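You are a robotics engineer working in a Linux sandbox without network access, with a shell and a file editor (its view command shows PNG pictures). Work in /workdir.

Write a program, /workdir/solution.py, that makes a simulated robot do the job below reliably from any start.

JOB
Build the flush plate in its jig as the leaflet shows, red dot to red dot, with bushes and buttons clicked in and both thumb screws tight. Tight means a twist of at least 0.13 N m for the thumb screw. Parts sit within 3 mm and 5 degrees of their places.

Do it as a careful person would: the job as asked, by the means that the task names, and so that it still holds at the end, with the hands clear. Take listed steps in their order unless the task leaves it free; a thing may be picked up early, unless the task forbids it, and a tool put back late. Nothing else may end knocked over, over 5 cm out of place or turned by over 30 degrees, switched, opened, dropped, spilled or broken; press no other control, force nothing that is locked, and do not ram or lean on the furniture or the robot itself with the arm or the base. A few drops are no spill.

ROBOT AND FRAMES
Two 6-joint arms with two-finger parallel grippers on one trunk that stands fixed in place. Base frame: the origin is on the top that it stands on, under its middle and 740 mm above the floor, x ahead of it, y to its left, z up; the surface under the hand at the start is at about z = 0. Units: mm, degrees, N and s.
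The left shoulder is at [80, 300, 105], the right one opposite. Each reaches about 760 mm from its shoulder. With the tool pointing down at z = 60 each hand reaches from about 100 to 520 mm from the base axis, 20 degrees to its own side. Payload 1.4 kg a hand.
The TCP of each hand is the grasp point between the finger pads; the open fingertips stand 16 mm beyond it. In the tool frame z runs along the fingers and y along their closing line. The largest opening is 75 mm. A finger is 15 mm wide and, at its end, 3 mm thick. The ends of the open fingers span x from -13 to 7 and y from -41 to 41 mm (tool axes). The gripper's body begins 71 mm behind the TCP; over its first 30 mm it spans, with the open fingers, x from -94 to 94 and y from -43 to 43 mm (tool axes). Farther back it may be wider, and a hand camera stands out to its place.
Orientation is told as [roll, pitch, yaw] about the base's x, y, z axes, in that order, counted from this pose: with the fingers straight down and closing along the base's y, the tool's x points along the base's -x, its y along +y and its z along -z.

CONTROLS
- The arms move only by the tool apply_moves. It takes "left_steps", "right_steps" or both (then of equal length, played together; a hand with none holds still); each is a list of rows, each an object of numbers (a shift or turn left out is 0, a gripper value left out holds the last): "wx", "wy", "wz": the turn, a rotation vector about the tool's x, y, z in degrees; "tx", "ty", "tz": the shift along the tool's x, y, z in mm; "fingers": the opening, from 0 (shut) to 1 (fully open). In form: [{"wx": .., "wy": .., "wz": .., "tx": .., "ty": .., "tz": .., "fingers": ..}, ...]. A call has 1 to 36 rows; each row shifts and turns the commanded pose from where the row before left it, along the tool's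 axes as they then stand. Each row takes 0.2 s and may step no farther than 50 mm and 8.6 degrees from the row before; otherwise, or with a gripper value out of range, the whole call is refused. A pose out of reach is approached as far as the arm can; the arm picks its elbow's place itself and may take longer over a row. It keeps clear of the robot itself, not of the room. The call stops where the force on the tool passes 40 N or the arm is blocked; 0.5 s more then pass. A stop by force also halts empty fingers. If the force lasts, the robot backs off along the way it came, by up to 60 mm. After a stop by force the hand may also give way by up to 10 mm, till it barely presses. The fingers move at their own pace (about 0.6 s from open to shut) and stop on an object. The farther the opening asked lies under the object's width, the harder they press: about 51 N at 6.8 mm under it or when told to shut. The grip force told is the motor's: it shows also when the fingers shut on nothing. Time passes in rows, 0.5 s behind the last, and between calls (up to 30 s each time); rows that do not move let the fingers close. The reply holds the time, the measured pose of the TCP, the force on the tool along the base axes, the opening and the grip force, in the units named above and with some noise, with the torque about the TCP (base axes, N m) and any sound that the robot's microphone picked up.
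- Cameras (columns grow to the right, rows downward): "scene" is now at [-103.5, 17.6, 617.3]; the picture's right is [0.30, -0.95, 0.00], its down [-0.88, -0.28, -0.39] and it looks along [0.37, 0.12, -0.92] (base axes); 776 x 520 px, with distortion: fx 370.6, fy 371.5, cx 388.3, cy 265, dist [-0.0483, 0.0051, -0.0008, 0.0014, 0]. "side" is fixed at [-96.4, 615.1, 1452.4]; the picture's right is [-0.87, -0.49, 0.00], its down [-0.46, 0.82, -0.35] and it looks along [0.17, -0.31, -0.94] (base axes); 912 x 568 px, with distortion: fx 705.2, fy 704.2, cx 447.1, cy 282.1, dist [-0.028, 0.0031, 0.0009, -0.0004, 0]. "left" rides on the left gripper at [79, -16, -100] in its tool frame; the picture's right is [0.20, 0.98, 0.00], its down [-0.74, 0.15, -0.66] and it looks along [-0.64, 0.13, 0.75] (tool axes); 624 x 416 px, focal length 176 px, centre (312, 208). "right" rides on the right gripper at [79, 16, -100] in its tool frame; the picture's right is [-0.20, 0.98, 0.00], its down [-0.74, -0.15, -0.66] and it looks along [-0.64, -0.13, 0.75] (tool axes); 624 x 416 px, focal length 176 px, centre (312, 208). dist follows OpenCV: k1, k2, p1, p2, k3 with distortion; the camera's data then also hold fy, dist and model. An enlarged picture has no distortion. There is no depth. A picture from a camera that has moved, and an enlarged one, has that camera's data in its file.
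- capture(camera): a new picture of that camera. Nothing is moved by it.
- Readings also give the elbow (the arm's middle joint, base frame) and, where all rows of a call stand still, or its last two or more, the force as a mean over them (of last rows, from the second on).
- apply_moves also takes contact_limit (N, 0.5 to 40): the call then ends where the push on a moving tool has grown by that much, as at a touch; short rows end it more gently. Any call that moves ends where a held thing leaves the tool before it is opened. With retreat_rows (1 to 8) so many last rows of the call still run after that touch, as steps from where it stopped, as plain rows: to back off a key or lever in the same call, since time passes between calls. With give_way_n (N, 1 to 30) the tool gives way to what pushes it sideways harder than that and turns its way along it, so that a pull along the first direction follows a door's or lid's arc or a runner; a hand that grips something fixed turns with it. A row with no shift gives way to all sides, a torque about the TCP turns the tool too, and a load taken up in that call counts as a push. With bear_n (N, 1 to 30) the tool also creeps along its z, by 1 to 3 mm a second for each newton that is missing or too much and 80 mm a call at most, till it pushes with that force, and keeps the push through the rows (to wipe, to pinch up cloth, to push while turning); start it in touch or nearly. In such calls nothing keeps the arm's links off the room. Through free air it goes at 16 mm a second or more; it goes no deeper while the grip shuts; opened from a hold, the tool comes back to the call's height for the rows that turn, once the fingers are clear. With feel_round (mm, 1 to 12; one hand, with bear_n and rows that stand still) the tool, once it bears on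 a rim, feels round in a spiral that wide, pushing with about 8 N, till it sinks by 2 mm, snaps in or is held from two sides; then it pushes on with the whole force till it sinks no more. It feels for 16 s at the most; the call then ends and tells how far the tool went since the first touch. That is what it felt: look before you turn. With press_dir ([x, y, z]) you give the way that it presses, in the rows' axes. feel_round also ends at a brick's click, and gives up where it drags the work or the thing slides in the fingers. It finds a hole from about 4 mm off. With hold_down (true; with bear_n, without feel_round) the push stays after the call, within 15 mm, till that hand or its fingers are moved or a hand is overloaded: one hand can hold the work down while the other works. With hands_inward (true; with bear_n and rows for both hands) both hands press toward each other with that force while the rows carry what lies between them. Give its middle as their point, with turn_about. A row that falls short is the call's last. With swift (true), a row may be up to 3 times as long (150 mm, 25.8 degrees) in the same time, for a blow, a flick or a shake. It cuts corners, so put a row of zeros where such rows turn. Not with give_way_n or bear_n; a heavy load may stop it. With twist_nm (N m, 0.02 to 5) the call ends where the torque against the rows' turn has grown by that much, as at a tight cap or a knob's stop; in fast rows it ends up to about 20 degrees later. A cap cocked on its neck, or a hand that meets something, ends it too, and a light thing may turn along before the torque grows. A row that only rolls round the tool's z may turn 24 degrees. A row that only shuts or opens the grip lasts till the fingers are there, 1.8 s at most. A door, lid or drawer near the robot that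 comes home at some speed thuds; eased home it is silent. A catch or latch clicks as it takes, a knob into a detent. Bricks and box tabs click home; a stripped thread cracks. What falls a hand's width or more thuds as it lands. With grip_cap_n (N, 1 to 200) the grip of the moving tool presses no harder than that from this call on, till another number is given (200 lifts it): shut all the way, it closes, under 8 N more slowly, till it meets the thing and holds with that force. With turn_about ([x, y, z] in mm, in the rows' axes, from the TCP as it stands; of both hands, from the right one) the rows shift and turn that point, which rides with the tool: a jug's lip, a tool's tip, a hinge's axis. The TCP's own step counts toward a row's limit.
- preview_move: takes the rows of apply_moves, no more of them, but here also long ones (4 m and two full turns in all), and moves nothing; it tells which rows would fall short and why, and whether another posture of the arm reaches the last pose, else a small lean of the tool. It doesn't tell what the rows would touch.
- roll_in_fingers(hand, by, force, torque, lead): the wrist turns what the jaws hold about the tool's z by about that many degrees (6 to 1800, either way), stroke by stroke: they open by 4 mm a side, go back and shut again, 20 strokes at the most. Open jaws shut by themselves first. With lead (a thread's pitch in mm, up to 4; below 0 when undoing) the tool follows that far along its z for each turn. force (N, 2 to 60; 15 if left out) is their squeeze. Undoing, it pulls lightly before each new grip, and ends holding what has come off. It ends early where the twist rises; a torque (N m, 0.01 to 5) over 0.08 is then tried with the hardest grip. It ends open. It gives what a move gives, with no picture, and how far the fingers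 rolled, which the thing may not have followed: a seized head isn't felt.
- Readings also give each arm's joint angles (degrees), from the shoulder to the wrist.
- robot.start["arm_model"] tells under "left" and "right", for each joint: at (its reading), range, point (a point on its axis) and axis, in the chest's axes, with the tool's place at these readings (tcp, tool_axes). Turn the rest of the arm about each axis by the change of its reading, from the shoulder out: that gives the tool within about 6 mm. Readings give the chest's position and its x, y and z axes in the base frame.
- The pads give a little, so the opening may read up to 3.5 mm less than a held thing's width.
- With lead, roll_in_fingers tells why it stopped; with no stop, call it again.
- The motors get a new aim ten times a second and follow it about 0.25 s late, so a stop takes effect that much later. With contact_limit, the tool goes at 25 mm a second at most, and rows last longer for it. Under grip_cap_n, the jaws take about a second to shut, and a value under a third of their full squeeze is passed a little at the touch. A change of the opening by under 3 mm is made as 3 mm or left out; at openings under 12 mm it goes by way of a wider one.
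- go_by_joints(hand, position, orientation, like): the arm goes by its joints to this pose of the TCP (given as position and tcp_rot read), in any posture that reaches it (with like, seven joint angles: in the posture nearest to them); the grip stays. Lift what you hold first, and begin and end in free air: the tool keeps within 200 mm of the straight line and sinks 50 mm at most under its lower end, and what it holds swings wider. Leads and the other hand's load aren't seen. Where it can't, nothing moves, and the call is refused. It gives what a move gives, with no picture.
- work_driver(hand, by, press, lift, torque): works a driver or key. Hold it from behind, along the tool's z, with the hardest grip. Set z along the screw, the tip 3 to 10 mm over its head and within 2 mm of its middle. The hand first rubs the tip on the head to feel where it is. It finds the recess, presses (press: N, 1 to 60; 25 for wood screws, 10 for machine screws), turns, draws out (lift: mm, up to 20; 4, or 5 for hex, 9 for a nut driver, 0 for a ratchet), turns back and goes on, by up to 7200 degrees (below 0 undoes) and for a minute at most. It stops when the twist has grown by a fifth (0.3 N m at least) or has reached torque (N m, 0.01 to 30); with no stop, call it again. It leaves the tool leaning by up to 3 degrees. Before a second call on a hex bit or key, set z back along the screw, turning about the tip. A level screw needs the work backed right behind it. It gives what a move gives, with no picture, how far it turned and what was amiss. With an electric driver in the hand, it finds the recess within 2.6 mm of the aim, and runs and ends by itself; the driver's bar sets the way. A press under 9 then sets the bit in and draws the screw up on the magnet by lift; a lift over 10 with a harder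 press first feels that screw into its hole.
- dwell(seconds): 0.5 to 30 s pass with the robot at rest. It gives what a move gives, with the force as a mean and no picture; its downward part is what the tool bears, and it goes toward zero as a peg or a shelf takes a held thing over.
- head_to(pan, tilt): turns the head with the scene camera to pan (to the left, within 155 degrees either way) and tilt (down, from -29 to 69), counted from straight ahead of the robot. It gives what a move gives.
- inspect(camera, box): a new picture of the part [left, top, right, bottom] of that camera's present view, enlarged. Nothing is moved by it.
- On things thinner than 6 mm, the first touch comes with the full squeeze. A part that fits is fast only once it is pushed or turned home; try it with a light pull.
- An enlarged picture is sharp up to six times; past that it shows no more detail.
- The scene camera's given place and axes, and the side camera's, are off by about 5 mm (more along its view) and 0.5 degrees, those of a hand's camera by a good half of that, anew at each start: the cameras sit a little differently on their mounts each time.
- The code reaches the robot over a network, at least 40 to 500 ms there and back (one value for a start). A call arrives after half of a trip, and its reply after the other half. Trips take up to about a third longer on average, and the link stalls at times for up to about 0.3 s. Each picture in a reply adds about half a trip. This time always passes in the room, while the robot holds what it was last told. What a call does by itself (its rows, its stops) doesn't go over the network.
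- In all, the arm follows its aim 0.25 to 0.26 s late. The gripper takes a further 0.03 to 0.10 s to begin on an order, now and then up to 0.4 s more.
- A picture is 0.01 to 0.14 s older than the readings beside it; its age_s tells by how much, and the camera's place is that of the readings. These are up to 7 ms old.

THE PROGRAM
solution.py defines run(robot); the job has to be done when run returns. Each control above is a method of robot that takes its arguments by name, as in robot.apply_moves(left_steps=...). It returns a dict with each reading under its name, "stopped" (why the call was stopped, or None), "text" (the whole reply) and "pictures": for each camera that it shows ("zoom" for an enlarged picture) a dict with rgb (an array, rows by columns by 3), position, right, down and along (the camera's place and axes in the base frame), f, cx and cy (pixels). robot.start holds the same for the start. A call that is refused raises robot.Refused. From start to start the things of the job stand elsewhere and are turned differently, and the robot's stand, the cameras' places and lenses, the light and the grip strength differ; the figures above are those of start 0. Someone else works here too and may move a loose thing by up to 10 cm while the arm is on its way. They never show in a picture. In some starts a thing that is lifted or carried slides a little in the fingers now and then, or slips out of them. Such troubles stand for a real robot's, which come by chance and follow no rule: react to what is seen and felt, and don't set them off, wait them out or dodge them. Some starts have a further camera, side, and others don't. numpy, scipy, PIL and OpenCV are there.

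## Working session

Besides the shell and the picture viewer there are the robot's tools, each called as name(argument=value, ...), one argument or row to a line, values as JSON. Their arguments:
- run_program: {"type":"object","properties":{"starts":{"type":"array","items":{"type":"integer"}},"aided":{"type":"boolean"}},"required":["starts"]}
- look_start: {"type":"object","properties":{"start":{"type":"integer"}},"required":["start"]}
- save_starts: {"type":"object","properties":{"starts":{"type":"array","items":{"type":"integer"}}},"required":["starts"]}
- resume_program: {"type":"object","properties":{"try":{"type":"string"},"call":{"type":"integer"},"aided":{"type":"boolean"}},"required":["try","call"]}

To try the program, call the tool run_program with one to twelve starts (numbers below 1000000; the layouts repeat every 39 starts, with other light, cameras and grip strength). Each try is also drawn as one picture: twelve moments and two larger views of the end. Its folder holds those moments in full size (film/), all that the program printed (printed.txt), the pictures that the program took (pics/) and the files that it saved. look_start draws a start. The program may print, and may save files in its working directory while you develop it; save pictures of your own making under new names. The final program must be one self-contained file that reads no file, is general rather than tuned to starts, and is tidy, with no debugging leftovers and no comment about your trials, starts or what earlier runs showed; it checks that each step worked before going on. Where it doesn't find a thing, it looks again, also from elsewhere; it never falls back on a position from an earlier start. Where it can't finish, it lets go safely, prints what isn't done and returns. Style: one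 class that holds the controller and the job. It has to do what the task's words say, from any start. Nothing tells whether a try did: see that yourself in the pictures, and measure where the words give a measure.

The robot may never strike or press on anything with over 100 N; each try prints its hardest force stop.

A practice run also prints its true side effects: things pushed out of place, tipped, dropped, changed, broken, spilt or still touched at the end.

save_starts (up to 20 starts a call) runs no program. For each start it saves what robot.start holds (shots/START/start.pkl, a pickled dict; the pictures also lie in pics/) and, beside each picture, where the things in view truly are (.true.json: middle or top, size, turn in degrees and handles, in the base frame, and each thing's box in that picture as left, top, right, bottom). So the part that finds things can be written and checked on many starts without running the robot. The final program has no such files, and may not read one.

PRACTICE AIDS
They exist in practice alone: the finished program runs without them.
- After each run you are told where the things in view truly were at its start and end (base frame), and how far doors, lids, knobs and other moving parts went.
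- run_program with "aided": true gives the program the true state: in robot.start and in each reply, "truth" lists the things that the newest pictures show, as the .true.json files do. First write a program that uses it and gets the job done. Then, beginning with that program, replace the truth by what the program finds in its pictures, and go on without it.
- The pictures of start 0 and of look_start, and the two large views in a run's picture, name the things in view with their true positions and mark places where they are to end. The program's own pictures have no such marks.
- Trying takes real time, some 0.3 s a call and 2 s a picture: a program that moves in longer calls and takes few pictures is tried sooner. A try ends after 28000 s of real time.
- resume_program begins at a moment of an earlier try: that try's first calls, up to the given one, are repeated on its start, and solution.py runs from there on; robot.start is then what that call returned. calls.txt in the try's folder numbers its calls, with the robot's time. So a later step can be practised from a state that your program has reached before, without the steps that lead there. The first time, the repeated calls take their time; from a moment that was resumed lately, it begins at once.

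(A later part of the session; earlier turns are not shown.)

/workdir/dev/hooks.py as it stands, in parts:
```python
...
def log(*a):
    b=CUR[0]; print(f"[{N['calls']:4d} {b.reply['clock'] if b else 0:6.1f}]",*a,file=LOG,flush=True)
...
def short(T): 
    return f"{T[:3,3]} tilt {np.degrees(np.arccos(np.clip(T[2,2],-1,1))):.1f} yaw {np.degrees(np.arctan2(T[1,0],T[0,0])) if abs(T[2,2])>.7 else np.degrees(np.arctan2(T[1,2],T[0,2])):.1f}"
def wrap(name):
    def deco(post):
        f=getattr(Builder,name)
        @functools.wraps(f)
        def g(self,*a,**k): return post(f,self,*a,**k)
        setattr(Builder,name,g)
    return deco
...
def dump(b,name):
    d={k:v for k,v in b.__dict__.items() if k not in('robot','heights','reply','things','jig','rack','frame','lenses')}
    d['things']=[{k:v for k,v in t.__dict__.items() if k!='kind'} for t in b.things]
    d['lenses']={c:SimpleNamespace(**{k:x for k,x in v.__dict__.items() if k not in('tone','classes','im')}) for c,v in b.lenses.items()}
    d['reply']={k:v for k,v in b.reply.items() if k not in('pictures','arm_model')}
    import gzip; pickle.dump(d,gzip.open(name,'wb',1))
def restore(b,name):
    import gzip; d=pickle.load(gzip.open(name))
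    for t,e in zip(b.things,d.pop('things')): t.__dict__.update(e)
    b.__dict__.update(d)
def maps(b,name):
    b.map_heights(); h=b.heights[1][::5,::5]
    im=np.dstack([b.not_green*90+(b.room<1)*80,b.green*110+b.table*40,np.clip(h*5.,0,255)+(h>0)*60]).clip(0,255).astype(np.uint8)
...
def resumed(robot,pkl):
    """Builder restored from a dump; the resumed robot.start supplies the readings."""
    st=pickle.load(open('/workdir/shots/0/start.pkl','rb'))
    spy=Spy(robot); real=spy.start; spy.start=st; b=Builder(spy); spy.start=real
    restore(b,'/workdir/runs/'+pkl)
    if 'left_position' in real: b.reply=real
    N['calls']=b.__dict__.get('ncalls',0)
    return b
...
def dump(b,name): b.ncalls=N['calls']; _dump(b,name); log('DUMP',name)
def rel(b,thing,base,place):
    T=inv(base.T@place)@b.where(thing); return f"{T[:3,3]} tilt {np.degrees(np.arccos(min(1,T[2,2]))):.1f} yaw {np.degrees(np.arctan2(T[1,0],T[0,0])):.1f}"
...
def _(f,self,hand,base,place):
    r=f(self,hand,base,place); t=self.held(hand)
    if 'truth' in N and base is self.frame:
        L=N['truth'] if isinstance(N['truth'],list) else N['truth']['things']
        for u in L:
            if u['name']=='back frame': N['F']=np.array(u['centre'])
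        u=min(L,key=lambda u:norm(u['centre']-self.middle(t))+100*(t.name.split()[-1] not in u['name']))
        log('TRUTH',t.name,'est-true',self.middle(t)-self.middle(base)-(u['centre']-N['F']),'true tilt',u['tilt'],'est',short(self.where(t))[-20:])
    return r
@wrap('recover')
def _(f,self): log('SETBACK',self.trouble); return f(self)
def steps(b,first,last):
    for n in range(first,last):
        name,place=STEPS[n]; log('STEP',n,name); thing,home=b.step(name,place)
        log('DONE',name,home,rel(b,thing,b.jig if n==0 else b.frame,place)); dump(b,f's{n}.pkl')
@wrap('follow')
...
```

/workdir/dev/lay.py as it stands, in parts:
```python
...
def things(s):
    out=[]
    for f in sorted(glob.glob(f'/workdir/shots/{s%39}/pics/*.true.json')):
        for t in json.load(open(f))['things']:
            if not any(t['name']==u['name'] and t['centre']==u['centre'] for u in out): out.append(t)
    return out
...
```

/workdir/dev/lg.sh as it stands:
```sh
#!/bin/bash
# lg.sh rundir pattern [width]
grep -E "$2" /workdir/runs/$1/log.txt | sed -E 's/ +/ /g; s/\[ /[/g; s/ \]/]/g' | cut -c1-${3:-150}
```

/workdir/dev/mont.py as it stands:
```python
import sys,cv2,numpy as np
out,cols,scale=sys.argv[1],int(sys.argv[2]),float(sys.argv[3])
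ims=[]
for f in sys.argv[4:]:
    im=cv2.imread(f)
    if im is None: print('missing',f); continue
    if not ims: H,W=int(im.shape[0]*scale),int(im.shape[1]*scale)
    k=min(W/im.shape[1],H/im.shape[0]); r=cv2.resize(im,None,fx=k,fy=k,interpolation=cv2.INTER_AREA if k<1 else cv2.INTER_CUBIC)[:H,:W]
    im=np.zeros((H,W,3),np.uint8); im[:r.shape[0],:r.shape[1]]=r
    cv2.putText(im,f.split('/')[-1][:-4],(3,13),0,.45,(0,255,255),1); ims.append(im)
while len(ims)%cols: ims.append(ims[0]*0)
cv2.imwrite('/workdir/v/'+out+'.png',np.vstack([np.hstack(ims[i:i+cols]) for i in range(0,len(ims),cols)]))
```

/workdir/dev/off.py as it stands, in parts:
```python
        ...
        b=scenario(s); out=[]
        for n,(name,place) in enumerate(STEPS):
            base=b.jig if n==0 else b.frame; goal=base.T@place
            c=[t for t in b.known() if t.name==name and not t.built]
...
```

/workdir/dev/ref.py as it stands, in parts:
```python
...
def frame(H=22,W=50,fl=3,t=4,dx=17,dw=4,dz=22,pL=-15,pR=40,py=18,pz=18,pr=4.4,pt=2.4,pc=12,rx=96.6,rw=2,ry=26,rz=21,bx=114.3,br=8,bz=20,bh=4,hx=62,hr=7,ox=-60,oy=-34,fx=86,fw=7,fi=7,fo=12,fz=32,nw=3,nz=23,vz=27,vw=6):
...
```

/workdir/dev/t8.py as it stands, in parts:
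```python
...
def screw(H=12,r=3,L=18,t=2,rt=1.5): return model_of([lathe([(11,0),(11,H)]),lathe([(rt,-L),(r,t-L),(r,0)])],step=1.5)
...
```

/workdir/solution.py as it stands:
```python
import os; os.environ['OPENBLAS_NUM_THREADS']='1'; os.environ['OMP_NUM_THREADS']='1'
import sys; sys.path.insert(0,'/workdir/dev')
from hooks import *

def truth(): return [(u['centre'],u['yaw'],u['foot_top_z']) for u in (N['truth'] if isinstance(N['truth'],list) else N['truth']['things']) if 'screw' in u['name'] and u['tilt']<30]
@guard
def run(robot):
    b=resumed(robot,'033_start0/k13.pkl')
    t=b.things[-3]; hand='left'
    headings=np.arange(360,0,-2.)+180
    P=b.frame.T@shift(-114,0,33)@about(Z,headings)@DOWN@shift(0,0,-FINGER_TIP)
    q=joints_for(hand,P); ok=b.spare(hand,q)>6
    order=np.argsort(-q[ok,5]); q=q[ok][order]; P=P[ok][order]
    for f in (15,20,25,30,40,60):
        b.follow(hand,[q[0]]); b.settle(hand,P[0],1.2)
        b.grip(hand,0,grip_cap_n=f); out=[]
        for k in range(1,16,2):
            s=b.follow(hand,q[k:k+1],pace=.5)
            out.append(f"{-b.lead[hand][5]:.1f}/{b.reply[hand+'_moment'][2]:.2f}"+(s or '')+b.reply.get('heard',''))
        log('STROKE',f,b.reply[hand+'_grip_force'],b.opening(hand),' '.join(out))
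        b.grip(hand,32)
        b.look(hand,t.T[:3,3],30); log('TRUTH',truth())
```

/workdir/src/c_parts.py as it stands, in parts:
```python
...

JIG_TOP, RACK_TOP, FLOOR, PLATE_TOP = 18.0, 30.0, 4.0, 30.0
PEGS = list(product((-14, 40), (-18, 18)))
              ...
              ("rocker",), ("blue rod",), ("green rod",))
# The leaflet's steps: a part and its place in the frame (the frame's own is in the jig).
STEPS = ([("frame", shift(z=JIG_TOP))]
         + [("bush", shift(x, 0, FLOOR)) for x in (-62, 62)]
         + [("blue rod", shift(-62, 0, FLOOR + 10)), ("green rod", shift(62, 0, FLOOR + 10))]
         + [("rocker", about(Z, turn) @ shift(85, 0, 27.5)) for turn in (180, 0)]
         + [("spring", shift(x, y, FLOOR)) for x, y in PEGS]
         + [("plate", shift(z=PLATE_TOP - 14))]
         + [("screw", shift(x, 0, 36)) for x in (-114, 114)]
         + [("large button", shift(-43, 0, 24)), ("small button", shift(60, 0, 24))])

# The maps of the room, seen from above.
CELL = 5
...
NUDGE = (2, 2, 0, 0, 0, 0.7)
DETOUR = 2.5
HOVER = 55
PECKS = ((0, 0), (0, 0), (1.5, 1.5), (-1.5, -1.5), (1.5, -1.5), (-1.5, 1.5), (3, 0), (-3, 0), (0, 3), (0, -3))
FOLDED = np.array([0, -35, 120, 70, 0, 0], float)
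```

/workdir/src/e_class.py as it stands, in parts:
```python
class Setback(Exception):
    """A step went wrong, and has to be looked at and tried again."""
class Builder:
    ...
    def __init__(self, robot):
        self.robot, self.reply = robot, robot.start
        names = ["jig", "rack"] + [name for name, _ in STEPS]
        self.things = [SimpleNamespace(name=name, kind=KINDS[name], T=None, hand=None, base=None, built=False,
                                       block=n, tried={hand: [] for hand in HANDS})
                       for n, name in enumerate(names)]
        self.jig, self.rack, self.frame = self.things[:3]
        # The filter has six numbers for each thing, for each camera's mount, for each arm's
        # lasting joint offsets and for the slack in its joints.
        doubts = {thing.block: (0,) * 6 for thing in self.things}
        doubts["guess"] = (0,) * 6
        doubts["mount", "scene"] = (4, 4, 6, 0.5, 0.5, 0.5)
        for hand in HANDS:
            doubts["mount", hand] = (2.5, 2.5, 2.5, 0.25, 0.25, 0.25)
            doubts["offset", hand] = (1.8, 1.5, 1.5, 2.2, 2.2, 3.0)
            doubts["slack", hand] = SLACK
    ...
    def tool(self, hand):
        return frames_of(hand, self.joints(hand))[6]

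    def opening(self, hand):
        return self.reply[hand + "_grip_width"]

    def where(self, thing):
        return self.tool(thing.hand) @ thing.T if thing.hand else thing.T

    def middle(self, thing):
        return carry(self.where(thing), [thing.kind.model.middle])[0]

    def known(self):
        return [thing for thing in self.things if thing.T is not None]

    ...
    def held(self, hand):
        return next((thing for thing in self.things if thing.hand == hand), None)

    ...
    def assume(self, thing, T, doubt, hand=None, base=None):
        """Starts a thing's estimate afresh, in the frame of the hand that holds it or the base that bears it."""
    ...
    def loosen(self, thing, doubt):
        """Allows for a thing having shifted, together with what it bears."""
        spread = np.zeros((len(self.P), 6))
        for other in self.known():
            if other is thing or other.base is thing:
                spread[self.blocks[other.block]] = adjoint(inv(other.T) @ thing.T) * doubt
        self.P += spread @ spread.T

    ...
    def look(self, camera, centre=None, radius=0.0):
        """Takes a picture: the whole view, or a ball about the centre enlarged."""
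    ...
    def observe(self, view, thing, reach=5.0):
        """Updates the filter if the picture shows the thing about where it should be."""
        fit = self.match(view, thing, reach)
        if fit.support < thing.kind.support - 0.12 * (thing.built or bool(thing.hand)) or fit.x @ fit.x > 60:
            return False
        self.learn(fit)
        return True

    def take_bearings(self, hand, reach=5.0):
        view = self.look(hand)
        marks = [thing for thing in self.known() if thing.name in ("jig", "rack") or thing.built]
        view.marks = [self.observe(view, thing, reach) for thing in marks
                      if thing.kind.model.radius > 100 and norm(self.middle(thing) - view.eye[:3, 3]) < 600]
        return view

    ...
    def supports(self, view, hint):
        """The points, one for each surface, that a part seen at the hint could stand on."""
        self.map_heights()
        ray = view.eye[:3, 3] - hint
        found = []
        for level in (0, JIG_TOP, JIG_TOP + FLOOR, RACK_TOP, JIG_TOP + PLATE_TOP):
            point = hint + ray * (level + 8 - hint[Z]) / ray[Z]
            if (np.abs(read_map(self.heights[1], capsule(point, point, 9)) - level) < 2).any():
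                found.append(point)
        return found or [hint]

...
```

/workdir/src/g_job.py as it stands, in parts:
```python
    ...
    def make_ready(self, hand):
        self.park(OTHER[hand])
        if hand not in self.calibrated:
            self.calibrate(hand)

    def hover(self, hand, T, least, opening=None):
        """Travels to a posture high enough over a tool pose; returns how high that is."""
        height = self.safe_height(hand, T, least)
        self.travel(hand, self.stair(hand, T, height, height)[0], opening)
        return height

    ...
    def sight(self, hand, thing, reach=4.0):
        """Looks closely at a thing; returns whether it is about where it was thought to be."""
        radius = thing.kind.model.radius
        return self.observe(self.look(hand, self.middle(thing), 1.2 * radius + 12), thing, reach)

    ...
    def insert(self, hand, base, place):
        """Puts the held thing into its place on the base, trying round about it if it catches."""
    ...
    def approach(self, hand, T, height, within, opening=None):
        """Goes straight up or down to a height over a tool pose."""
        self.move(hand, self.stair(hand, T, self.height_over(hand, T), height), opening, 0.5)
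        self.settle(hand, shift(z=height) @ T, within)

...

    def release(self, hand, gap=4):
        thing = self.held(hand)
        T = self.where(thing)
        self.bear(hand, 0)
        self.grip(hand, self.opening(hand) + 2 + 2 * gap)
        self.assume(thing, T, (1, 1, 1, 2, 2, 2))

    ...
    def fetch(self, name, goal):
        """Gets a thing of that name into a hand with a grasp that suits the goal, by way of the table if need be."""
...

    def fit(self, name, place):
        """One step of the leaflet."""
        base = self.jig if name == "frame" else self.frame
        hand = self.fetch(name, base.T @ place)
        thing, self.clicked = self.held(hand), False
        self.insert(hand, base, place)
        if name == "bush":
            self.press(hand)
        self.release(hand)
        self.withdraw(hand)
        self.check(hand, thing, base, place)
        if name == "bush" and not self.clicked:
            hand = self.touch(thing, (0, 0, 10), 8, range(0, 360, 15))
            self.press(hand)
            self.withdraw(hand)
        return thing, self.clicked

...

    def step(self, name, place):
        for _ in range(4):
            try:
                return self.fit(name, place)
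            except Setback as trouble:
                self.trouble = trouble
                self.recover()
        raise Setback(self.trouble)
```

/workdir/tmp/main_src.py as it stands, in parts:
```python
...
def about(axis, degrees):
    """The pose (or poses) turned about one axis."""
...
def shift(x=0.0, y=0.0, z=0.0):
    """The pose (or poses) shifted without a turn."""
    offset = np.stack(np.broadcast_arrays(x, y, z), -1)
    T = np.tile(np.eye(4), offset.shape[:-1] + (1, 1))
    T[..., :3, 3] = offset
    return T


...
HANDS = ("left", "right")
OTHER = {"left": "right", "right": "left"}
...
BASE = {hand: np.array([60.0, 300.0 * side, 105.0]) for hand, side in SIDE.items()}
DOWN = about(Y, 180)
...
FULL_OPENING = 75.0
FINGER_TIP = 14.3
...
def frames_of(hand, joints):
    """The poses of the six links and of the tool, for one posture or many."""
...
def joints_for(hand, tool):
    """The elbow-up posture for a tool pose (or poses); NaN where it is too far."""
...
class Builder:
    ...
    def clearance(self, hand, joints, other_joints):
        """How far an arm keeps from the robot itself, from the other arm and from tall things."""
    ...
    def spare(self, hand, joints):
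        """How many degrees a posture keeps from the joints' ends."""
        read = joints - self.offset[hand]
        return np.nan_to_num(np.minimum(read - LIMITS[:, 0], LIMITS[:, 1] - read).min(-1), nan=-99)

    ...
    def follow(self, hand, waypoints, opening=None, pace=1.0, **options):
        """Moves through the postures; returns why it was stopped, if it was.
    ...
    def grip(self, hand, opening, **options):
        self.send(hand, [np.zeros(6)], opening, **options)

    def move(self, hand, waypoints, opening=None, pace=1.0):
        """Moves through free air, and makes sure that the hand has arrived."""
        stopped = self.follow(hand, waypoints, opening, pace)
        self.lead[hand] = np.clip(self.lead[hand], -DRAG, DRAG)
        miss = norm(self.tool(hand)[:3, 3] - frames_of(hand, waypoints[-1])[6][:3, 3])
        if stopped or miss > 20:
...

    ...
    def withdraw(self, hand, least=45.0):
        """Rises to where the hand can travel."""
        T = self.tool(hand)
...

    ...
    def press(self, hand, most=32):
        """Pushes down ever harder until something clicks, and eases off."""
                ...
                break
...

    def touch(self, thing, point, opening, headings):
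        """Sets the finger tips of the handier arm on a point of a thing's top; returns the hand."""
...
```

```bash
cd /workdir; python - <<'E'
p='src/g_job.py'; s=open(p).read()
s=s.replace('''    def release(self, hand, gap=4):''','''    def stroke_for(self, hand, tips):
        """The longest clockwise sweep of postures about a vertical axis, with the finger tips at its origin."""
        poses = tips @ about(Z, np.arange(360, 0, -5)) @ DOWN @ shift(z=-FINGER_TIP)
        joints = joints_for(hand, poses)
        order = np.argsort(-np.nan_to_num(joints[:, 5]))
        free = (self.spare(hand, joints) > 3) & (self.clearance(hand, joints, self.rest[OTHER[hand]]) > 8)
        runs = np.split(order, np.flatnonzero(~free[order]))
        return max((joints[run[free[run]]] for run in runs), key=len)

    def tighten(self, screw, place):
        """Runs a screw down stroke by stroke, the last ones with the hardest grip, until the twist stops the hand."""
        tips = shift(*place[:2, 3], PLATE_TOP + 4)
        hand = max(HANDS, key=lambda hand: len(self.stroke_for(hand, self.frame.T @ tips))
                   - norm(self.middle(screw) - BASE[hand]) / 50)
        self.make_ready(hand)
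        stops = 0
        for count in range(40):
            stroke = self.stroke_for(hand, self.frame.T @ tips)
            if len(stroke) < 6:
                raise Setback("no hand can turn the screw")
            T = frames_of(hand, stroke[0])[6]
            if count == 0:
                self.hover(hand, T, 45, FULL_OPENING)
                self.take_bearings(hand)
                self.approach(hand, T, 18, 2, 32)
            else:
                self.move(hand, stroke[np.abs(stroke[:, 5] - self.joints(hand)[5]).argmin()::-1])
            self.observe(self.look(hand, self.middle(screw), 60), self.plate)
            self.loosen(screw, (0, 0, 1, 0, 0, 0))
            if not self.sight(hand, screw):
                raise Setback("the screw is not in its hole")
            left = (inv(self.plate.T) @ screw.T)[Z, 3] - 14
            if stops == 2 and left < 1.5:
                self.withdraw(hand)
                return
            self.approach(hand, T, 0, 1.2)
            self.grip(hand, 0, grip_cap_n=15 if left > 2.5 else 200)
            if abs(self.opening(hand) - 21) > 2:
                raise Setback("the fingers have not got hold of the screw")
            stopped = self.follow(hand, stroke, twist_nm=TWIST)
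            stops = min(stops + 1, 2) if stopped else 0
            self.grip(hand, 32)
        raise Setback("the screw does not get tight")

    def release(self, hand, gap=4):''')
open(p,'w').write(s)
p='src/c_parts.py'; s=open(p).read()
s=s.replace("DETOUR = 2.5\n","DETOUR = 2.5\nTWIST = 0.16\n").replace("shift(-43, 0, 24)","shift(-43, 0, 22)").replace("shift(60, 0, 24)","shift(60, 0, 22)")
open(p,'w').write(s)
p='src/e_class.py'; s=open(p).read()
s=s.replace("        self.jig, self.rack, self.frame = self.things[:3]\n","        self.jig, self.rack, self.frame, self.plate = map(self.first, (\"jig\", \"rack\", \"frame\", \"plate\"))\n")
s=s.replace("    def known(self):","    def first(self, name):\n        return next(thing for thing in self.things if thing.name == name)\n\n    def known(self):")
open(p,'w').write(s)
p='dev/hooks.py'; s=open(p).read()
s=s.replace("'jig','rack','frame','lenses')","'jig','rack','frame','plate','lenses')")
open(p,'w').write(s)
E
cat dev/head.txt > solution.py; cat >> solution.py <<'E'

@guard
def run(robot):
    b=resumed(robot,'033_start0/k13.pkl')
    b.assume(b.things[-3],shift(-114,0,30),(.3,.3,.5,1,1,1),base=b.frame)
    b.withdraw('left')
    steps(b,13,14)
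    b.tighten(b.things[-4],STEPS[13][1]); dump(b,'tight.pkl')
    name,place=STEPS[14]
    hand=b.fetch(name,b.frame.T@place); t=b.held(hand); dump(b,'held.pkl')
    b.insert(hand,b.frame,place)
    b.release(hand); b.withdraw(hand); b.take_bearings(hand); b.loosen(t,(1,1,3,3,3,1)); b.sight(hand,t)
    log('DONE',rel(b,t,b.frame,place)); dump(b,'in.pkl')
E
```

```text
(no output)
```

resume_program(
  try="033_start0",
  call=608,
  aided=true,
)

```text
start 0: the program ran to its end; ended at 1435 s after 196 calls; force stops 0; side effects: fp key0 is still touched; picture: runs/035_start0/film.png
truly, at the start (base frame, mm): back frame middle [219.0, 504.0, 16.0], turned 118.0 degrees; face plate middle [494.0, 569.0, 7.0], turned 56.0 degrees; blue push rod middle [393.0, -145.0, 5.0], turned 85.0 degrees; rocker middle [54.0, -149.0, 5.0], turned -70.0 degrees; green push rod middle [213.0, -129.0, 21.0], turned 71.0 degrees; rocker middle [574.0, -177.0, 5.0], turned 170.0 degrees; spring middle [289.0, -40.0, 45.0], turned -90.0 degrees; spring middle [289.0, -80.0, 45.0], turned -90.0 degrees; spring middle [289.0, -120.0, 45.0], turned -90.0 degrees; spring middle [289.0, -160.0, 45.0], turned -90.0 degrees; guide bush middle [422.0, 271.0, 9.0], turned -48.0 degrees; thumb screw middle [169.0, -257.0, 11.0], turned 120.0 degrees; large button middle [467.0, 41.0, 8.0], turned -93.0 degrees; guide bush middle [356.0, -215.0, 9.0], turned 65.0 degrees; thumb screw middle [211.0, -327.0, 11.0], turned 93.0 degrees; small button middle [450.0, -74.0, 8.0], turned 94.0 degrees
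truly, at the end (base frame, mm): back frame middle [295.0, 180.0, 34.0], turned -90.0 degrees; face plate middle [295.0, 179.0, 41.0], turned -90.0 degrees; blue push rod middle [294.0, 242.0, 24.0], turned 134.0 degrees; rocker middle [296.0, 107.0, 47.0], turned -90.0 degrees; green push rod middle [295.0, 117.0, 25.0], turned 128.0 degrees; rocker middle [294.0, 251.0, 46.0], turned 90.0 degrees; spring middle [277.0, 193.0, 37.0], turned -88.0 degrees; spring middle [277.0, 139.0, 37.0], turned -60.0 degrees; spring middle [313.0, 139.0, 37.0], turned -118.0 degrees; guide bush middle [295.0, 242.0, 23.0], turned -36.0 degrees; thumb screw middle [294.0, 294.0, 45.0], turned -144.0 degrees; large button middle [296.0, 220.0, 87.0], turned -90.0 degrees; guide bush middle [296.0, 117.0, 24.0], turned 63.0 degrees; thumb screw middle [296.0, 66.0, 45.0], turned 157.0 degrees; small button middle [450.0, -74.0, 8.0], turned 94.0 degrees; parts board middle [266.0, -137.0, 20.0], turned -91.0 degrees
                             ~~~~^^^^^^^^^^^^^^^
  File "/workdir/dev/hooks.py", line 105, in _
    r=f(self,hand,base,place); t=self.held(hand)
  File "/workdir/runs/035_start0/main_src.py", line 1407, in aim
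    raise Setback(f"the {thing.name} or its place is not seen")
main.Setback: the large button or its place is not seen

cpu 8 calls 804
```

```bash
cd /workdir; dev/lg.sh 035_start0 "STEP|PLAN|SINK|DONE|SETBACK|TRUTH|DUMP|see . (screw|large)|recog|twist" 170 | head -80
```

```text
[609 1054.9] STEP 13 screw
[609 1054.9] PLAN screw [207.1 -334.1 10.8] tilt 93.8 yaw -85.9 right cost 6.3 rise 6 w 22 q [-32. -15. 143. 54. 3. -53.] tilt 4 via [341.5 -337.4 11.] tilt 90.0 yaw 60.0
[613 1062.4] see r screw OK sup 0.56 seen 1.00 chi 27.7 d [-2.4 -1.9 -2. 1.1 -2. 0.] [206.6 -333.1 11.1] tilt 91.9 yaw -86.7
[615 1064.7] see r screw OK sup 0.65 seen 1.01 chi 8.9 d [-0.9 -2.2 0.7 0.1 -0.8 -0.2] [206.3 -333. 11.1] tilt 91.5 yaw -86.8
[619 1070.2] see r screw held OK sup 0.70 seen 0.73 chi 1.0 d [-0.7 0.1 0.3 0. -0.1 0.4] [205. -334.2 28.1] tilt 91.1 yaw -87.2
[626 1082.5] PLAN screw [341.5 -337.4 11.] tilt 90.0 yaw 60.0 right cost 3.5 rise 6 w 22 q [12. 32. 100. 69. -22. 43.] tilt 30 
[629 1084.6] see r screw OK sup 0.49 seen 1.00 chi 3.0 d [-0.8 4.7 0.3 -0.2 0.1 0.1] [338. -334.8 11.1] tilt 90.1 yaw 60.2
[631 1086.8] see r screw OK sup 0.56 seen 1.00 chi 3.1 d [-0.3 1.8 -1.6 -0.2 0.1 1.] [337.8 -334.9 11.1] tilt 89.9 yaw 60.3
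[636 1092.7] see r screw held OK sup 0.61 seen 1.00 chi 5.2 d [0.2 0.3 -1.1 -0.1 -2.4 0.7] [337.4 -335.8 27.] tilt 87.8 yaw 60.7
[639 1096.8] see r screw held OK sup 0.73 seen 0.84 chi 2.9 d [-0.5 -0.1 -0.3 0.3 0.2 0.3] [294. 53.7 81.8] tilt 1.5 yaw 30.1
[639 1096.8] TRUTH screw est-true [-2.9 -0.7 0.3] true tilt 3 est 8] tilt 1.5 yaw 30.1
[641 1098.5] see r screw held OK sup 0.74 seen 0.66 chi 0.2 d [0. -0. -0. 0.1 0. 0.5] [294.9 60.6 73.5] tilt 0.3 yaw 29.3
[641 1098.5] TRUTH screw est-true [-3. -1.7 -0.] true tilt 2 est 5] tilt 0.3 yaw 29.3
[644 1105.3] SINK screw False from [1. -0.1 13.3] to [1.9 4.1 12.2] early 0.0
[646 1106.2] see r screw held OK sup 0.71 seen 0.85 chi 1.0 d [0.1 -0. -0. 0.2 0.5 0.3] [292.9 61.3 67.5] tilt 1.0 yaw 30.0
[646 1106.2] TRUTH screw est-true [-3. -1.1 0.] true tilt 2 est 5] tilt 1.0 yaw 30.0
[651 1114.7] SINK screw False from [-0.7 0.4 14.8] to [0.8 3.1 11.6] early 0.0
[653 1116.2] see r screw held OK sup 0.74 seen 0.87 chi 0.5 d [0.2 -0.1 0. 0.1 0.1 0.5] [294.1 60. 70.2] tilt 0.2 yaw 29.9
[653 1116.2] TRUTH screw est-true [-2.8 -1.3 0.7] true tilt 1 est 2] tilt 0.2 yaw 29.9
[657 1123.9] SINK screw False from [0.3 0.9 13.6] to [1.5 3.8 11.6] early 0.0
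[659 1125.4] see r screw held OK sup 0.76 seen 0.84 chi 1.1 d [0.2 -0. -0. -0.1 0.5 0.7] [296.4 60.8 68.3] tilt 1.0 yaw 30.1
[659 1125.4] TRUTH screw est-true [-2.6 -1.6 0.8] true tilt 2 est 3] tilt 1.0 yaw 30.1
[663 1133.1] SINK screw False from [-0.7 -0. 14.4] to [0.3 3.7 11.4] early 0.0
[665 1134.6] see r screw held OK sup 0.77 seen 0.84 chi 0.2 d [0. 0. 0. -0.2 0.2 0.1] [291.9 58. 69.4] tilt 0.4 yaw 29.9
[665 1134.6] TRUTH screw est-true [-3. -1.3 -0.1] true tilt 1 est 4] tilt 0.4 yaw 29.9
[670 1143.3] SINK screw False from [-0.1 0.2 14.2] to [0.7 3.3 12.] early 0.0
[672 1144.8] see r screw held OK sup 0.75 seen 0.81 chi 0.3 d [-0. 0. -0. -0.3 -0. -0.1] [296. 59. 69.6] tilt 0.3 yaw 29.2
[672 1144.8] TRUTH screw est-true [-2.9 -1.3 0.1] true tilt 1 est 6] tilt 0.3 yaw 29.2
[676 1152.5] SINK screw False from [-0.7 0.7 15.] to [-0.5 4.6 12.1] early 0.0
[678 1154.0] see r screw held OK sup 0.75 seen 0.83 chi 0.1 d [-0. 0. 0. 0.2 0. -0.1] [291.9 62.3 70.2] tilt 0.2 yaw 29.3
[678 1154.0] TRUTH screw est-true [-3. -1. 0.7] true tilt 1 est 2] tilt 0.2 yaw 29.3
[683 1162.5] SINK screw False from [-0.3 0.2 12.6] to [1.4 3.3 12.1] early 0.0
[685 1163.4] see r screw held OK sup 0.76 seen 0.86 chi 0.1 d [0. -0. -0. -0.1 -0.1 0.3] [297.4 59.1 68.4] tilt 0.4 yaw 29.6
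[685 1163.4] TRUTH screw est-true [-2.5 -1.2 0.9] true tilt 1 est 4] tilt 0.4 yaw 29.6
[691 1173.4] SINK screw True from [-0.5 0.8 14.1] to [0.2 -0.7 -0.1] early 0.0
[696 1177.2] see r screw OK sup 0.69 seen 0.78 chi 1.6 d [-0.2 -0.5 0.5 -0. -0.2 3.6] [294. 60.3 54.5] tilt 0.3 yaw -87.2
[696 1177.2] DONE screw False [-0. -0.4 0.4] tilt 0.2 yaw 3.6
[696 1177.2] DUMP s13.pkl
[702 1188.3] see l screw OK sup 0.70 seen 0.99 chi 1.3 d [0.2 0.3 1. -0. -0.2 0.8] [294. 60.3 55.1] tilt 0.4 yaw -86.5
[706 1193.1] apply l 33 {'twist_nm': 0.16} -> [296.6 56.3 67.7] F [0.7 -2.1 1.7] w 20.8 11.2 
[710 1214.0] see l screw OK sup 0.77 seen 0.96 chi 2.7 d [0.7 0.3 -0.9 0.1 -0.2 0.8] [294.1 60.2 54.1] tilt 0.5 yaw -85.7
[713 1217.2] apply l 33 {'twist_nm': 0.16} -> [295.8 54.9 67.9] F [4.7 -5.2 1.3] w 20.8 13.7 
[717 1239.0] see l screw OK sup 0.77 seen 0.96 chi 2.6 d [0. 0.9 -0.7 -0. -0.1 0.5] [294.1 60.1 53.6] tilt 0.6 yaw -85.3
[722 1244.5] apply l 33 {'twist_nm': 0.16} -> [296.9 55.5 68.4] F [0.5 -1.1 0.1] w 20.8 13.5 
[726 1261.4] see l screw OK sup 0.75 seen 0.96 chi 1.1 d [0.6 0.1 -0.6 0. -0.1 -0.1] [294.3 60.1 52.9] tilt 0.6 yaw -85.4
[729 1264.6] apply l 33 {'twist_nm': 0.16} -> [296.7 55.5 67.5] F [2.4 -5.8 1.2] w 20.8 11.0 
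[733 1284.7] see l screw OK sup 0.75 seen 0.96 chi 1.0 d [0.6 0.1 -0.5 0.1 -0.1 -0.1] [294.3 60.1 52.4] tilt 0.6 yaw -85.5
[737 1288.8] apply l 33 {'twist_nm': 0.16} -> [297.3 55.2 68.1] F [1. -1.2 1.1] w 20.8 13.2 
[741 1305.2] see l screw OK sup 0.77 seen 0.96 chi 0.8 d [0.3 0. -0.7 0. -0.1 -0.1] [294.3 60. 51.7] tilt 0.7 yaw -85.5
[744 1308.3] apply l 33 {'twist_nm': 0.16} -> [297.1 55.2 67.9] F [1. -1.5 1.4] w 20.8 13.9 
[748 1330.0] see l screw OK sup 0.74 seen 0.96 chi 0.6 d [0.5 0.3 -0.1 0. -0.1 -0.] [294.3 60. 51.2] tilt 0.7 yaw -85.5
[751 1333.2] apply l 33 {'twist_nm': 0.16} -> [296.4 56. 68.3] F [0.4 -1.7 2.] w 20.8 14.1 
[755 1353.6] see l screw OK sup 0.73 seen 0.96 chi 1.7 d [0.6 0.2 -1. 0. -0.1 -0.] [294.4 59.9 50.3] tilt 0.7 yaw -85.5
[760 1357.9] apply l 33 {'twist_nm': 0.16} -> [296.2 55.6 68.4] F [1.1 -2.5 1.3] w 20.6 51.2 
[764 1378.8] see l screw OK sup 0.67 seen 0.96 chi 0.3 d [0.2 -0.2 -0.4 -0. -0.1 -0.] [294.4 59.8 49.9] tilt 0.7 yaw -85.5
[768 1382.4] apply l 33 {'twist_nm': 0.16} -> [296.6 55.1 68.2] F [0.5 -0.9 1.4] w 20.2 50.9 
[772 1401.3] see l screw OK sup 0.65 seen 0.96 chi 0.3 d [0.1 0. -0.6 0. -0. -0.1] [294.4 59.8 49.2] tilt 0.7 yaw -85.6
[775 1403.8] apply l 33 {'twist_nm': 0.16} -> [291.1 61.9 69.6] F [1.6 -1.2 0.4] w 20.4 50.6 stopped in row 5 (left hand): the torque grew by the amount asked; the comman
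[779 1409.4] see l screw OK sup 0.60 seen 0.97 chi 0.2 d [0.1 0. -0.3 0. 0. -0.] [294.4 59.8 49.] tilt 0.7 yaw -85.6
[783 1412.8] apply l 33 {'twist_nm': 0.16} -> [291.2 60.7 69.5] F [2. -1.7 1.2] w 20.2 50.8 stopped in row 3 (left hand): the torque grew by the amount asked; the command
[787 1416.1] see l screw OK sup 0.62 seen 0.97 chi 0.3 d [-0.1 0.1 -0.2 0.1 0.1 -0.] [294.4 59.8 48.9] tilt 0.7 yaw -85.6
[788 1418.4] DUMP tight.pkl
[788 1418.4] PLAN large button [470.4 32.9 -0.6] tilt 0.6 yaw 86.2 left cost 3.9 rise 6 w 59 q [-28. 49. 58. 74. -0. 114.] tilt 1 
[791 1420.7] see l large button OK sup 0.85 seen 1.00 chi 9.0 d [1.1 3.7 -1. 0.4 -0.3 0.2] [468.9 33.3 -0.5] tilt 0.6 yaw 86.3
[793 1423.2] see l large button OK sup 0.86 seen 1.00 chi 2.0 d [-0.3 1.5 -0.2 -0. -0.2 -0.1] [468.6 33.4 -0.5] tilt 0.5 yaw 86.3
[801 1431.6] see l large button held OK sup 0.86 seen 0.86 chi 5.3 d [-1.3 -0.2 0.9 -1.3 0.1 -0.6] [465.7 33.7 24.6] tilt 0.4 yaw 86.1
[801 1431.6] DUMP held.pkl
[804 1434.6] DUMP crash.pkl
```

```bash
cd /workdir; python - <<'E'
p='src/c_parts.py'; s=open(p).read()
old=s[s.index("# The leaflet's steps"):s.index("# The maps of the room")]
new='''# The leaflet's steps: a part, what it goes into, and its place there.
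STEPS = ([("frame", "jig", shift(z=JIG_TOP))]
         + [("bush", "frame", shift(x, 0, FLOOR)) for x in (-62, 62)]
         + [("blue rod", "frame", shift(-62, 0, FLOOR + 10)), ("green rod", "frame", shift(62, 0, FLOOR + 10))]
         + [("rocker", "frame", about(Z, turn) @ shift(85, 0, 27.5)) for turn in (180, 0)]
         + [("spring", "frame", shift(x, y, FLOOR)) for x, y in PEGS]
         + [("plate", "frame", shift(z=16))]
         + [("screw", "plate", shift(x, 0, PLATE_TOP + 6)) for x in (-114, 114)]
         + [("large button", "plate", shift(-43, 0, 6)), ("small button", "plate", shift(60, 0, 6))])

'''
s=s.replace(old,new).replace("18.0, 30.0, 4.0, 30.0","18.0, 30.0, 4.0, 14.0")
open(p,'w').write(s)
p='src/e_class.py'; s=open(p).read()
s=s.replace('[name for name, _ in STEPS]','[step[0] for step in STEPS]').replace("JIG_TOP + PLATE_TOP)","JIG_TOP + 16 + PLATE_TOP)")
open(p,'w').write(s)
p='src/g_job.py'; s=open(p).read()
s=s.replace("self.stroke_for(hand, self.frame.T @ tips)","self.stroke_for(hand, self.plate.T @ tips)").replace("[Z, 3] - 14","[Z, 3] - PLATE_TOP")
s=s.replace('''    def fit(self, name, place):
        """One step of the leaflet."""
        base = self.jig if name == "frame" else self.frame
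''','''    def fit(self, name, base, place):
        """One step of the leaflet."""
''')
s=s.replace("def step(self, name, place):","def step(self, name, base, place):").replace("return self.fit(name, place)","return self.fit(name, self.first(base), place)")
open(p,'w').write(s)
p='dev/hooks.py'; s=open(p).read()
s=s.replace("name,place=STEPS[n]; log('STEP',n,name); thing,home=b.step(name,place)","name,base,place=STEPS[n]; log('STEP',n,name); thing,home=b.step(name,base,place)").replace("rel(b,thing,b.jig if n==0 else b.frame,place)","rel(b,thing,b.first(base),place)")
old=s[s.index("    if 'truth' in N and base is self.frame:"):s.index("@wrap('recover')")]
new='''    if 'truth' in N and base is not self.jig:
        L=N['truth'] if isinstance(N['truth'],list) else N['truth']['things']
        for u in L: N[u['name']]=np.array(u['centre'])
        u=min(L,key=lambda u:norm(u['centre']-self.middle(t))+100*(t.name.split()[-1] not in u['name']))
        e=self.middle(t)-self.middle(base)-(u['centre']-N['back frame' if base is self.frame else 'face plate'])
        ray=self.middle(t)-(self.tool(hand)@self.brackets[hand])[:3,3]; ray/=norm(ray)
        log('TRUTH',t.name,hand[0],'est-true',e,f'deep {e@ray:.1f} side {norm(e-ray*(e@ray)):.1f}','tilt',u['tilt'],short(self.where(t)).split('tilt')[1][:5])
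    return r
'''
s=s.replace(old,new)
s=s.replace("    d['things']=[{k:v for k,v in t.__dict__.items() if k!='kind'} for t in b.things]","    d['things']=[{k:(v.block if k=='base' and v else v) for k,v in t.__dict__.items() if k!='kind'} for t in b.things]")
s=s.replace("    for t,e in zip(b.things,d.pop('things')): t.__dict__.update(e)\n","    for t,e in zip(b.things,d.pop('things')):\n        t.__dict__.update(e)\n        if t.base is not None: t.base=b.things[t.base if isinstance(t.base,int) else t.base.block]\n")
open(p,'w').write(s)
p='dev/off.py'; s=open(p).read()
s=s.replace("for n,(name,place) in enumerate(STEPS):\n            base=b.jig if n==0 else b.frame; goal","for n,(name,base,place) in enumerate(STEPS):\n            base=b.first(base); goal")
open(p,'w').write(s)
E
cat dev/head.txt > solution.py; cat >> solution.py <<'E'

@guard
def run(robot):
    b=resumed(robot,'035_start0/held.pkl')
    name,base,place=STEPS[14]; hand='left'; t=b.held(hand)
    b.insert(hand,b.plate,place)
    b.release(hand); b.withdraw(hand); b.take_bearings(hand); b.loosen(t,(1,1,3,3,3,1)); b.sight(hand,t)
    log('DONE',rel(b,t,b.plate,place)); dump(b,'in.pkl')
E
```

```text
(no output)
```

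resume_program(
  try="035_start0",
  call=801,
  aided=true,
)

```text
start 0: the program ran to its end; ended at 1446 s after 14 calls; force stops 0; side effects: none; picture: runs/036_start0/film.png
truly, at the start (base frame, mm): back frame middle [219.0, 504.0, 16.0], turned 118.0 degrees; face plate middle [494.0, 569.0, 7.0], turned 56.0 degrees; blue push rod middle [393.0, -145.0, 5.0], turned 85.0 degrees; rocker middle [54.0, -149.0, 5.0], turned -70.0 degrees; green push rod middle [213.0, -129.0, 21.0], turned 71.0 degrees; rocker middle [574.0, -177.0, 5.0], turned 170.0 degrees; spring middle [289.0, -40.0, 45.0], turned -90.0 degrees; spring middle [289.0, -80.0, 45.0], turned -90.0 degrees; spring middle [289.0, -120.0, 45.0], turned -90.0 degrees; spring middle [289.0, -160.0, 45.0], turned -90.0 degrees; guide bush middle [422.0, 271.0, 9.0], turned -48.0 degrees; thumb screw middle [169.0, -257.0, 11.0], turned 120.0 degrees; large button middle [467.0, 41.0, 8.0], turned -93.0 degrees; guide bush middle [356.0, -215.0, 9.0], turned 65.0 degrees; thumb screw middle [211.0, -327.0, 11.0], turned 93.0 degrees; small button middle [450.0, -74.0, 8.0], turned 94.0 degrees
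truly, at the end (base frame, mm): back frame middle [296.0, 179.0, 34.0], turned -90.0 degrees; face plate middle [295.0, 179.0, 41.0], turned -90.0 degrees; rocker middle [296.0, 107.0, 47.0], turned -90.0 degrees; green push rod middle [295.0, 117.0, 25.0], turned 128.0 degrees; spring middle [278.0, 139.0, 37.0], turned -60.0 degrees; spring middle [314.0, 139.0, 37.0], turned -119.0 degrees; thumb screw middle [296.0, 293.0, 45.0], turned -144.0 degrees; large button middle [295.0, 222.0, 49.0], turned -90.0 degrees; guide bush middle [296.0, 117.0, 24.0], turned 63.0 degrees; thumb screw middle [296.0, 65.0, 45.0], turned 157.0 degrees; small button middle [450.0, -74.0, 8.0], turned 94.0 degrees; parts board middle [266.0, -137.0, 20.0], turned -91.0 degrees; leaflet middle [651.0, 180.0, 133.0], turned -89.0 degrees
cpu 3 calls 815
```

```bash
cd /workdir; dev/lg.sh 036_start0 "STEP|PLAN|SINK|DONE|SETBACK|TRUTH|DUMP|see . (plate|large)|recog|apply" 150 | head -50
```

```text
[802 1431.8] apply l 10 -> [291.6 218.7 101.7] F [4.3 -1.6 1.7] w 58.0 36.2 
[803 1434.7] see l plate OK sup 0.93 seen 0.41 chi 3.8 d [0.3 0.1 0. -0. 0. 0.2] [295.5 173.7 34.2] tilt 0.1 yaw -90.8
[804 1434.7] see l plate OK sup 0.92 seen 0.41 chi 1.3 d [0. -0. -0.1 0.1 -0. 0.2] [295.6 173.7 34.2] tilt 0.2 yaw -90.8
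[804 1434.7] see l large button held OK sup 0.79 seen 0.86 chi 3.0 d [-0.2 0. 0.5 -0.4 0.5 -0.1] [296.4 215.8 76.7] tilt 1.1 yaw 88.6
[804 1434.7] TRUTH large button l est-true [0.8 1.3 -1.4] deep 1.8 side 1.1 tilt 1 1.1 
[805 1434.7] apply l 4 -> [291.4 219.6 79.4] F [0.7 0.1 0.5] w 58.0 35.7 
[806 1436.9] see l plate OK sup 0.93 seen 0.46 chi 0.8 d [0.7 -1.1 -0.2 -0.1 -0.1 -0.1] [295.6 173.6 34.2] tilt 0.2 yaw -90.8
[806 1436.9] see l large button held OK sup 0.68 seen 0.85 chi 2.3 d [-0.1 -0.1 0.1 -0.2 0.2 0.] [297. 217.7 54.7] tilt 0.7 yaw 89.3
[806 1436.9] TRUTH large button l est-true [1.4 1.1 -1.5] deep 1.6 side 1.6 tilt 0 0.7 
[807 1436.9] apply l 1 -> [290. 218.5 73.] F [1.8 1.4 1.] w 58.0 36.3 
[808 1438.1] apply l 1 -> [290.7 218.9 73.8] F [3.6 -1.2 0.] w 58.0 36.0 
[809 1439.0] apply l 4 -> [290.3 218.4 67.3] F [-0.6 0.3 1.7] w 58.0 36.3 
[810 1440.5] apply l 1 -> [290.7 218.8 65.3] F [2.7 -0.3 4.2] w 58.0 36.0 
[810 1441.5] SINK large button True from [-0.1 0.5 8.8] to [-0.1 0.3 0.4] early 0.0
[811 1441.5] apply l 1 -> [290.7 218.9 65.4] F [2.5 1.1 4.1] w 58.0 36.2 
[812 1442.5] apply l 1 f=68 -> [287.6 218.7 66.] F [0.6 2. 3.5] w 68.0 0.0 
[813 1443.6] apply l 5 -> [288.9 218.4 110.8] F [-1.8 0.9 -2.4] w 68.0 0.1 
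[814 1445.2] see l plate OK sup 0.89 seen 0.68 chi 5.6 d [0.7 0.6 -0.1 -0.1 -0.1 0.1] [295.6 173.6 34.2] tilt 0.2 yaw -90.8
[815 1445.2] see l large button OK sup 0.85 seen 1.00 chi 0.4 d [0.7 -0.3 -1.1 0.3 0.5 -0.] [296.4 217.6 39.4] tilt 0.3 yaw 89.4
[815 1445.2] DONE [-1. 0.1 -0.7] tilt 0.4 yaw -179.8
[815 1445.2] DUMP in.pkl
```

```bash
cd /workdir; python dev/mont.py out 2 1.1 runs/036_start0/o/{0806,0815}.jpg; sed -n '/def bear/,/def stroke_for/p' src/g_job.py
```

```text
    def bear(self, hand, force):
        """Pushes straight down on what the tool touches, by aiming each joint as far as its stiffness asks."""
        joints = self.joints(hand)
        levers = swings_of(frames_of(hand, joints), shift(*self.tool(hand)[:3, 3]))[Z] * np.degrees(1)
        return self.follow(hand, [joints - force * levers / STIFFNESS], pace=20)

    def press(self, hand, most=32):
        """Pushes down ever harder until something clicks, and eases off."""
        for force in range(8, most + 1, 6):
            if self.clicked or self.bear(hand, force):
                break
        self.bear(hand, force / 3)
        self.bear(hand, 0)

    def touch(self, thing, point, opening, headings):
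        """Sets the finger tips of the handier arm on a point of a thing's top; returns the hand."""
        tips = np.array([shift(*point) @ about(Z, heading) @ DOWN @ about(Y, tilt)
                         @ shift(np.interp(tilt, (-5, 5), (-6.3, 5.1)), 0, -FINGER_TIP)
                         for heading, tilt in product(headings, range(-40, 41, 5))])
        self.map_heights()
        costs = np.array([self.rate(hand, shift(z=2) @ thing.T @ tips, opening, 10, 1) for hand in HANDS])
        if costs.min() == np.inf:
            raise Setback(f"no finger reaches the {thing.name}")
        hand, tip = HANDS[costs.min(1).argmin()], tips[costs.min(0).argmin()]
        self.make_ready(hand)
        self.hover(hand, thing.T @ tip, 40, FULL_OPENING)
        self.take_bearings(hand)
        self.sight(hand, thing)
        self.approach(hand, thing.T @ tip, 6, 1.5, opening)
        self.follow(hand, self.stair(hand, thing.T @ tip, 6, -2), pace=0.2)
        return hand

    def stroke_for(self, hand, tips):
```

View /workdir/v/out.png

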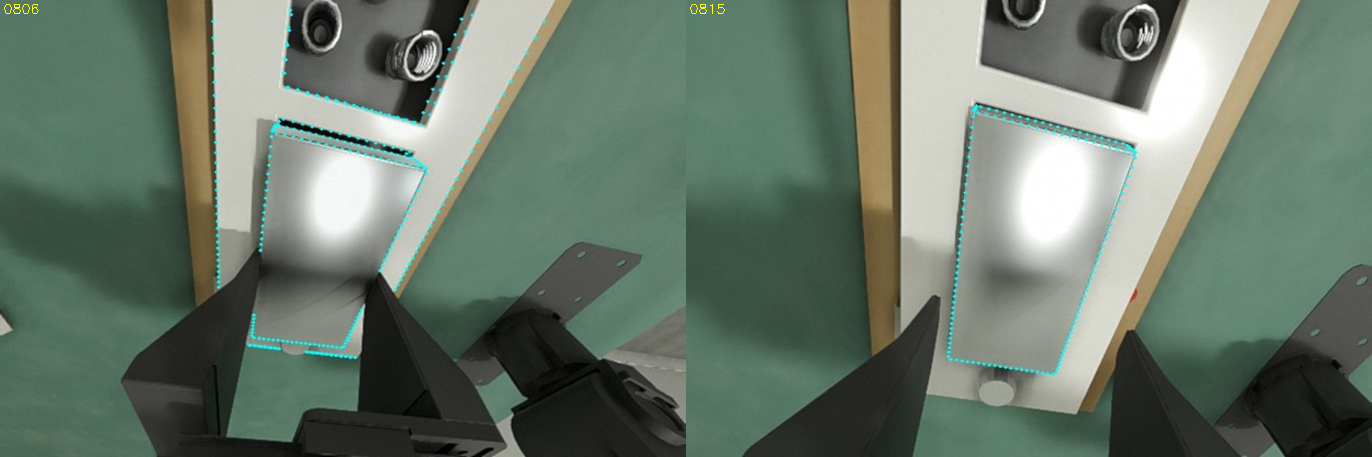

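```bash
cd /workdir; cat dev/head.txt > solution.py; cat >> solution.py <<'E'

def truth(k): return [(u['centre'],u['tilt']) for u in (N['truth'] if isinstance(N['truth'],list) else N['truth']['things']) if k in u['name']]
@guard
def run(robot):
    b=resumed(robot,'036_start0/in.pkl')
    t=b.first('large button'); t.built=True
    for n in (14,15):
        if n==15:
            steps(b,15,16); t=b.first('small button')
        b.clicked=False
        hand=b.touch(t,(0,0,16),30,range(0,360,15))
        b.press(hand); log('CLICK',b.clicked)
        b.withdraw(hand); b.grip(hand,75); b.take_bearings(hand); b.loosen(t,(1,1,3,3,3,1)); b.sight(hand,t)
        log('DONE',rel(b,t,b.plate,STEPS[n][2]),truth('button')); dump(b,f'p{n}.pkl')
E
```

```text
(no output)
```

resume_program(
  try="036_start0",
  call=815,
  aided=true,
)

```text
start 0: the program ran to its end; ended at 1555 s after 96 calls; force stops 0; side effects: none; picture: runs/037_start0/film.png
truly, at the start (base frame, mm): back frame middle [219.0, 504.0, 16.0], turned 118.0 degrees; face plate middle [494.0, 569.0, 7.0], turned 56.0 degrees; blue push rod middle [393.0, -145.0, 5.0], turned 85.0 degrees; rocker middle [54.0, -149.0, 5.0], turned -70.0 degrees; green push rod middle [213.0, -129.0, 21.0], turned 71.0 degrees; rocker middle [574.0, -177.0, 5.0], turned 170.0 degrees; spring middle [289.0, -40.0, 45.0], turned -90.0 degrees; spring middle [289.0, -80.0, 45.0], turned -90.0 degrees; spring middle [289.0, -120.0, 45.0], turned -90.0 degrees; spring middle [289.0, -160.0, 45.0], turned -90.0 degrees; guide bush middle [422.0, 271.0, 9.0], turned -48.0 degrees; thumb screw middle [169.0, -257.0, 11.0], turned 120.0 degrees; large button middle [467.0, 41.0, 8.0], turned -93.0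 degrees; guide bush middle [356.0, -215.0, 9.0], turned 65.0 degrees; thumb screw middle [211.0, -327.0, 11.0], turned 93.0 degrees; small button middle [450.0, -74.0, 8.0], turned 94.0 degrees
truly, at the end (base frame, mm): back frame middle [295.0, 179.0, 34.0], turned -90.0 degrees; face plate middle [295.0, 179.0, 41.0], turned -90.0 degrees; rocker middle [295.0, 251.0, 46.0], turned 90.0 degrees; spring middle [277.0, 193.0, 37.0], turned -89.0 degrees; spring middle [314.0, 193.0, 37.0], turned -74.0 degrees; thumb screw middle [296.0, 293.0, 45.0], turned -144.0 degrees; large button middle [295.0, 222.0, 48.0], turned -90.0 degrees; thumb screw middle [295.0, 65.0, 45.0], turned 157.0 degrees; small button middle [295.0, 119.0, 48.0], turned 90.0 degrees; parts board middle [266.0, -137.0, 20.0], turned -91.0 degrees; leaflet middle [651.0, 180.0, 133.0], turned -89.0 degrees
cpu 5 calls 911
```

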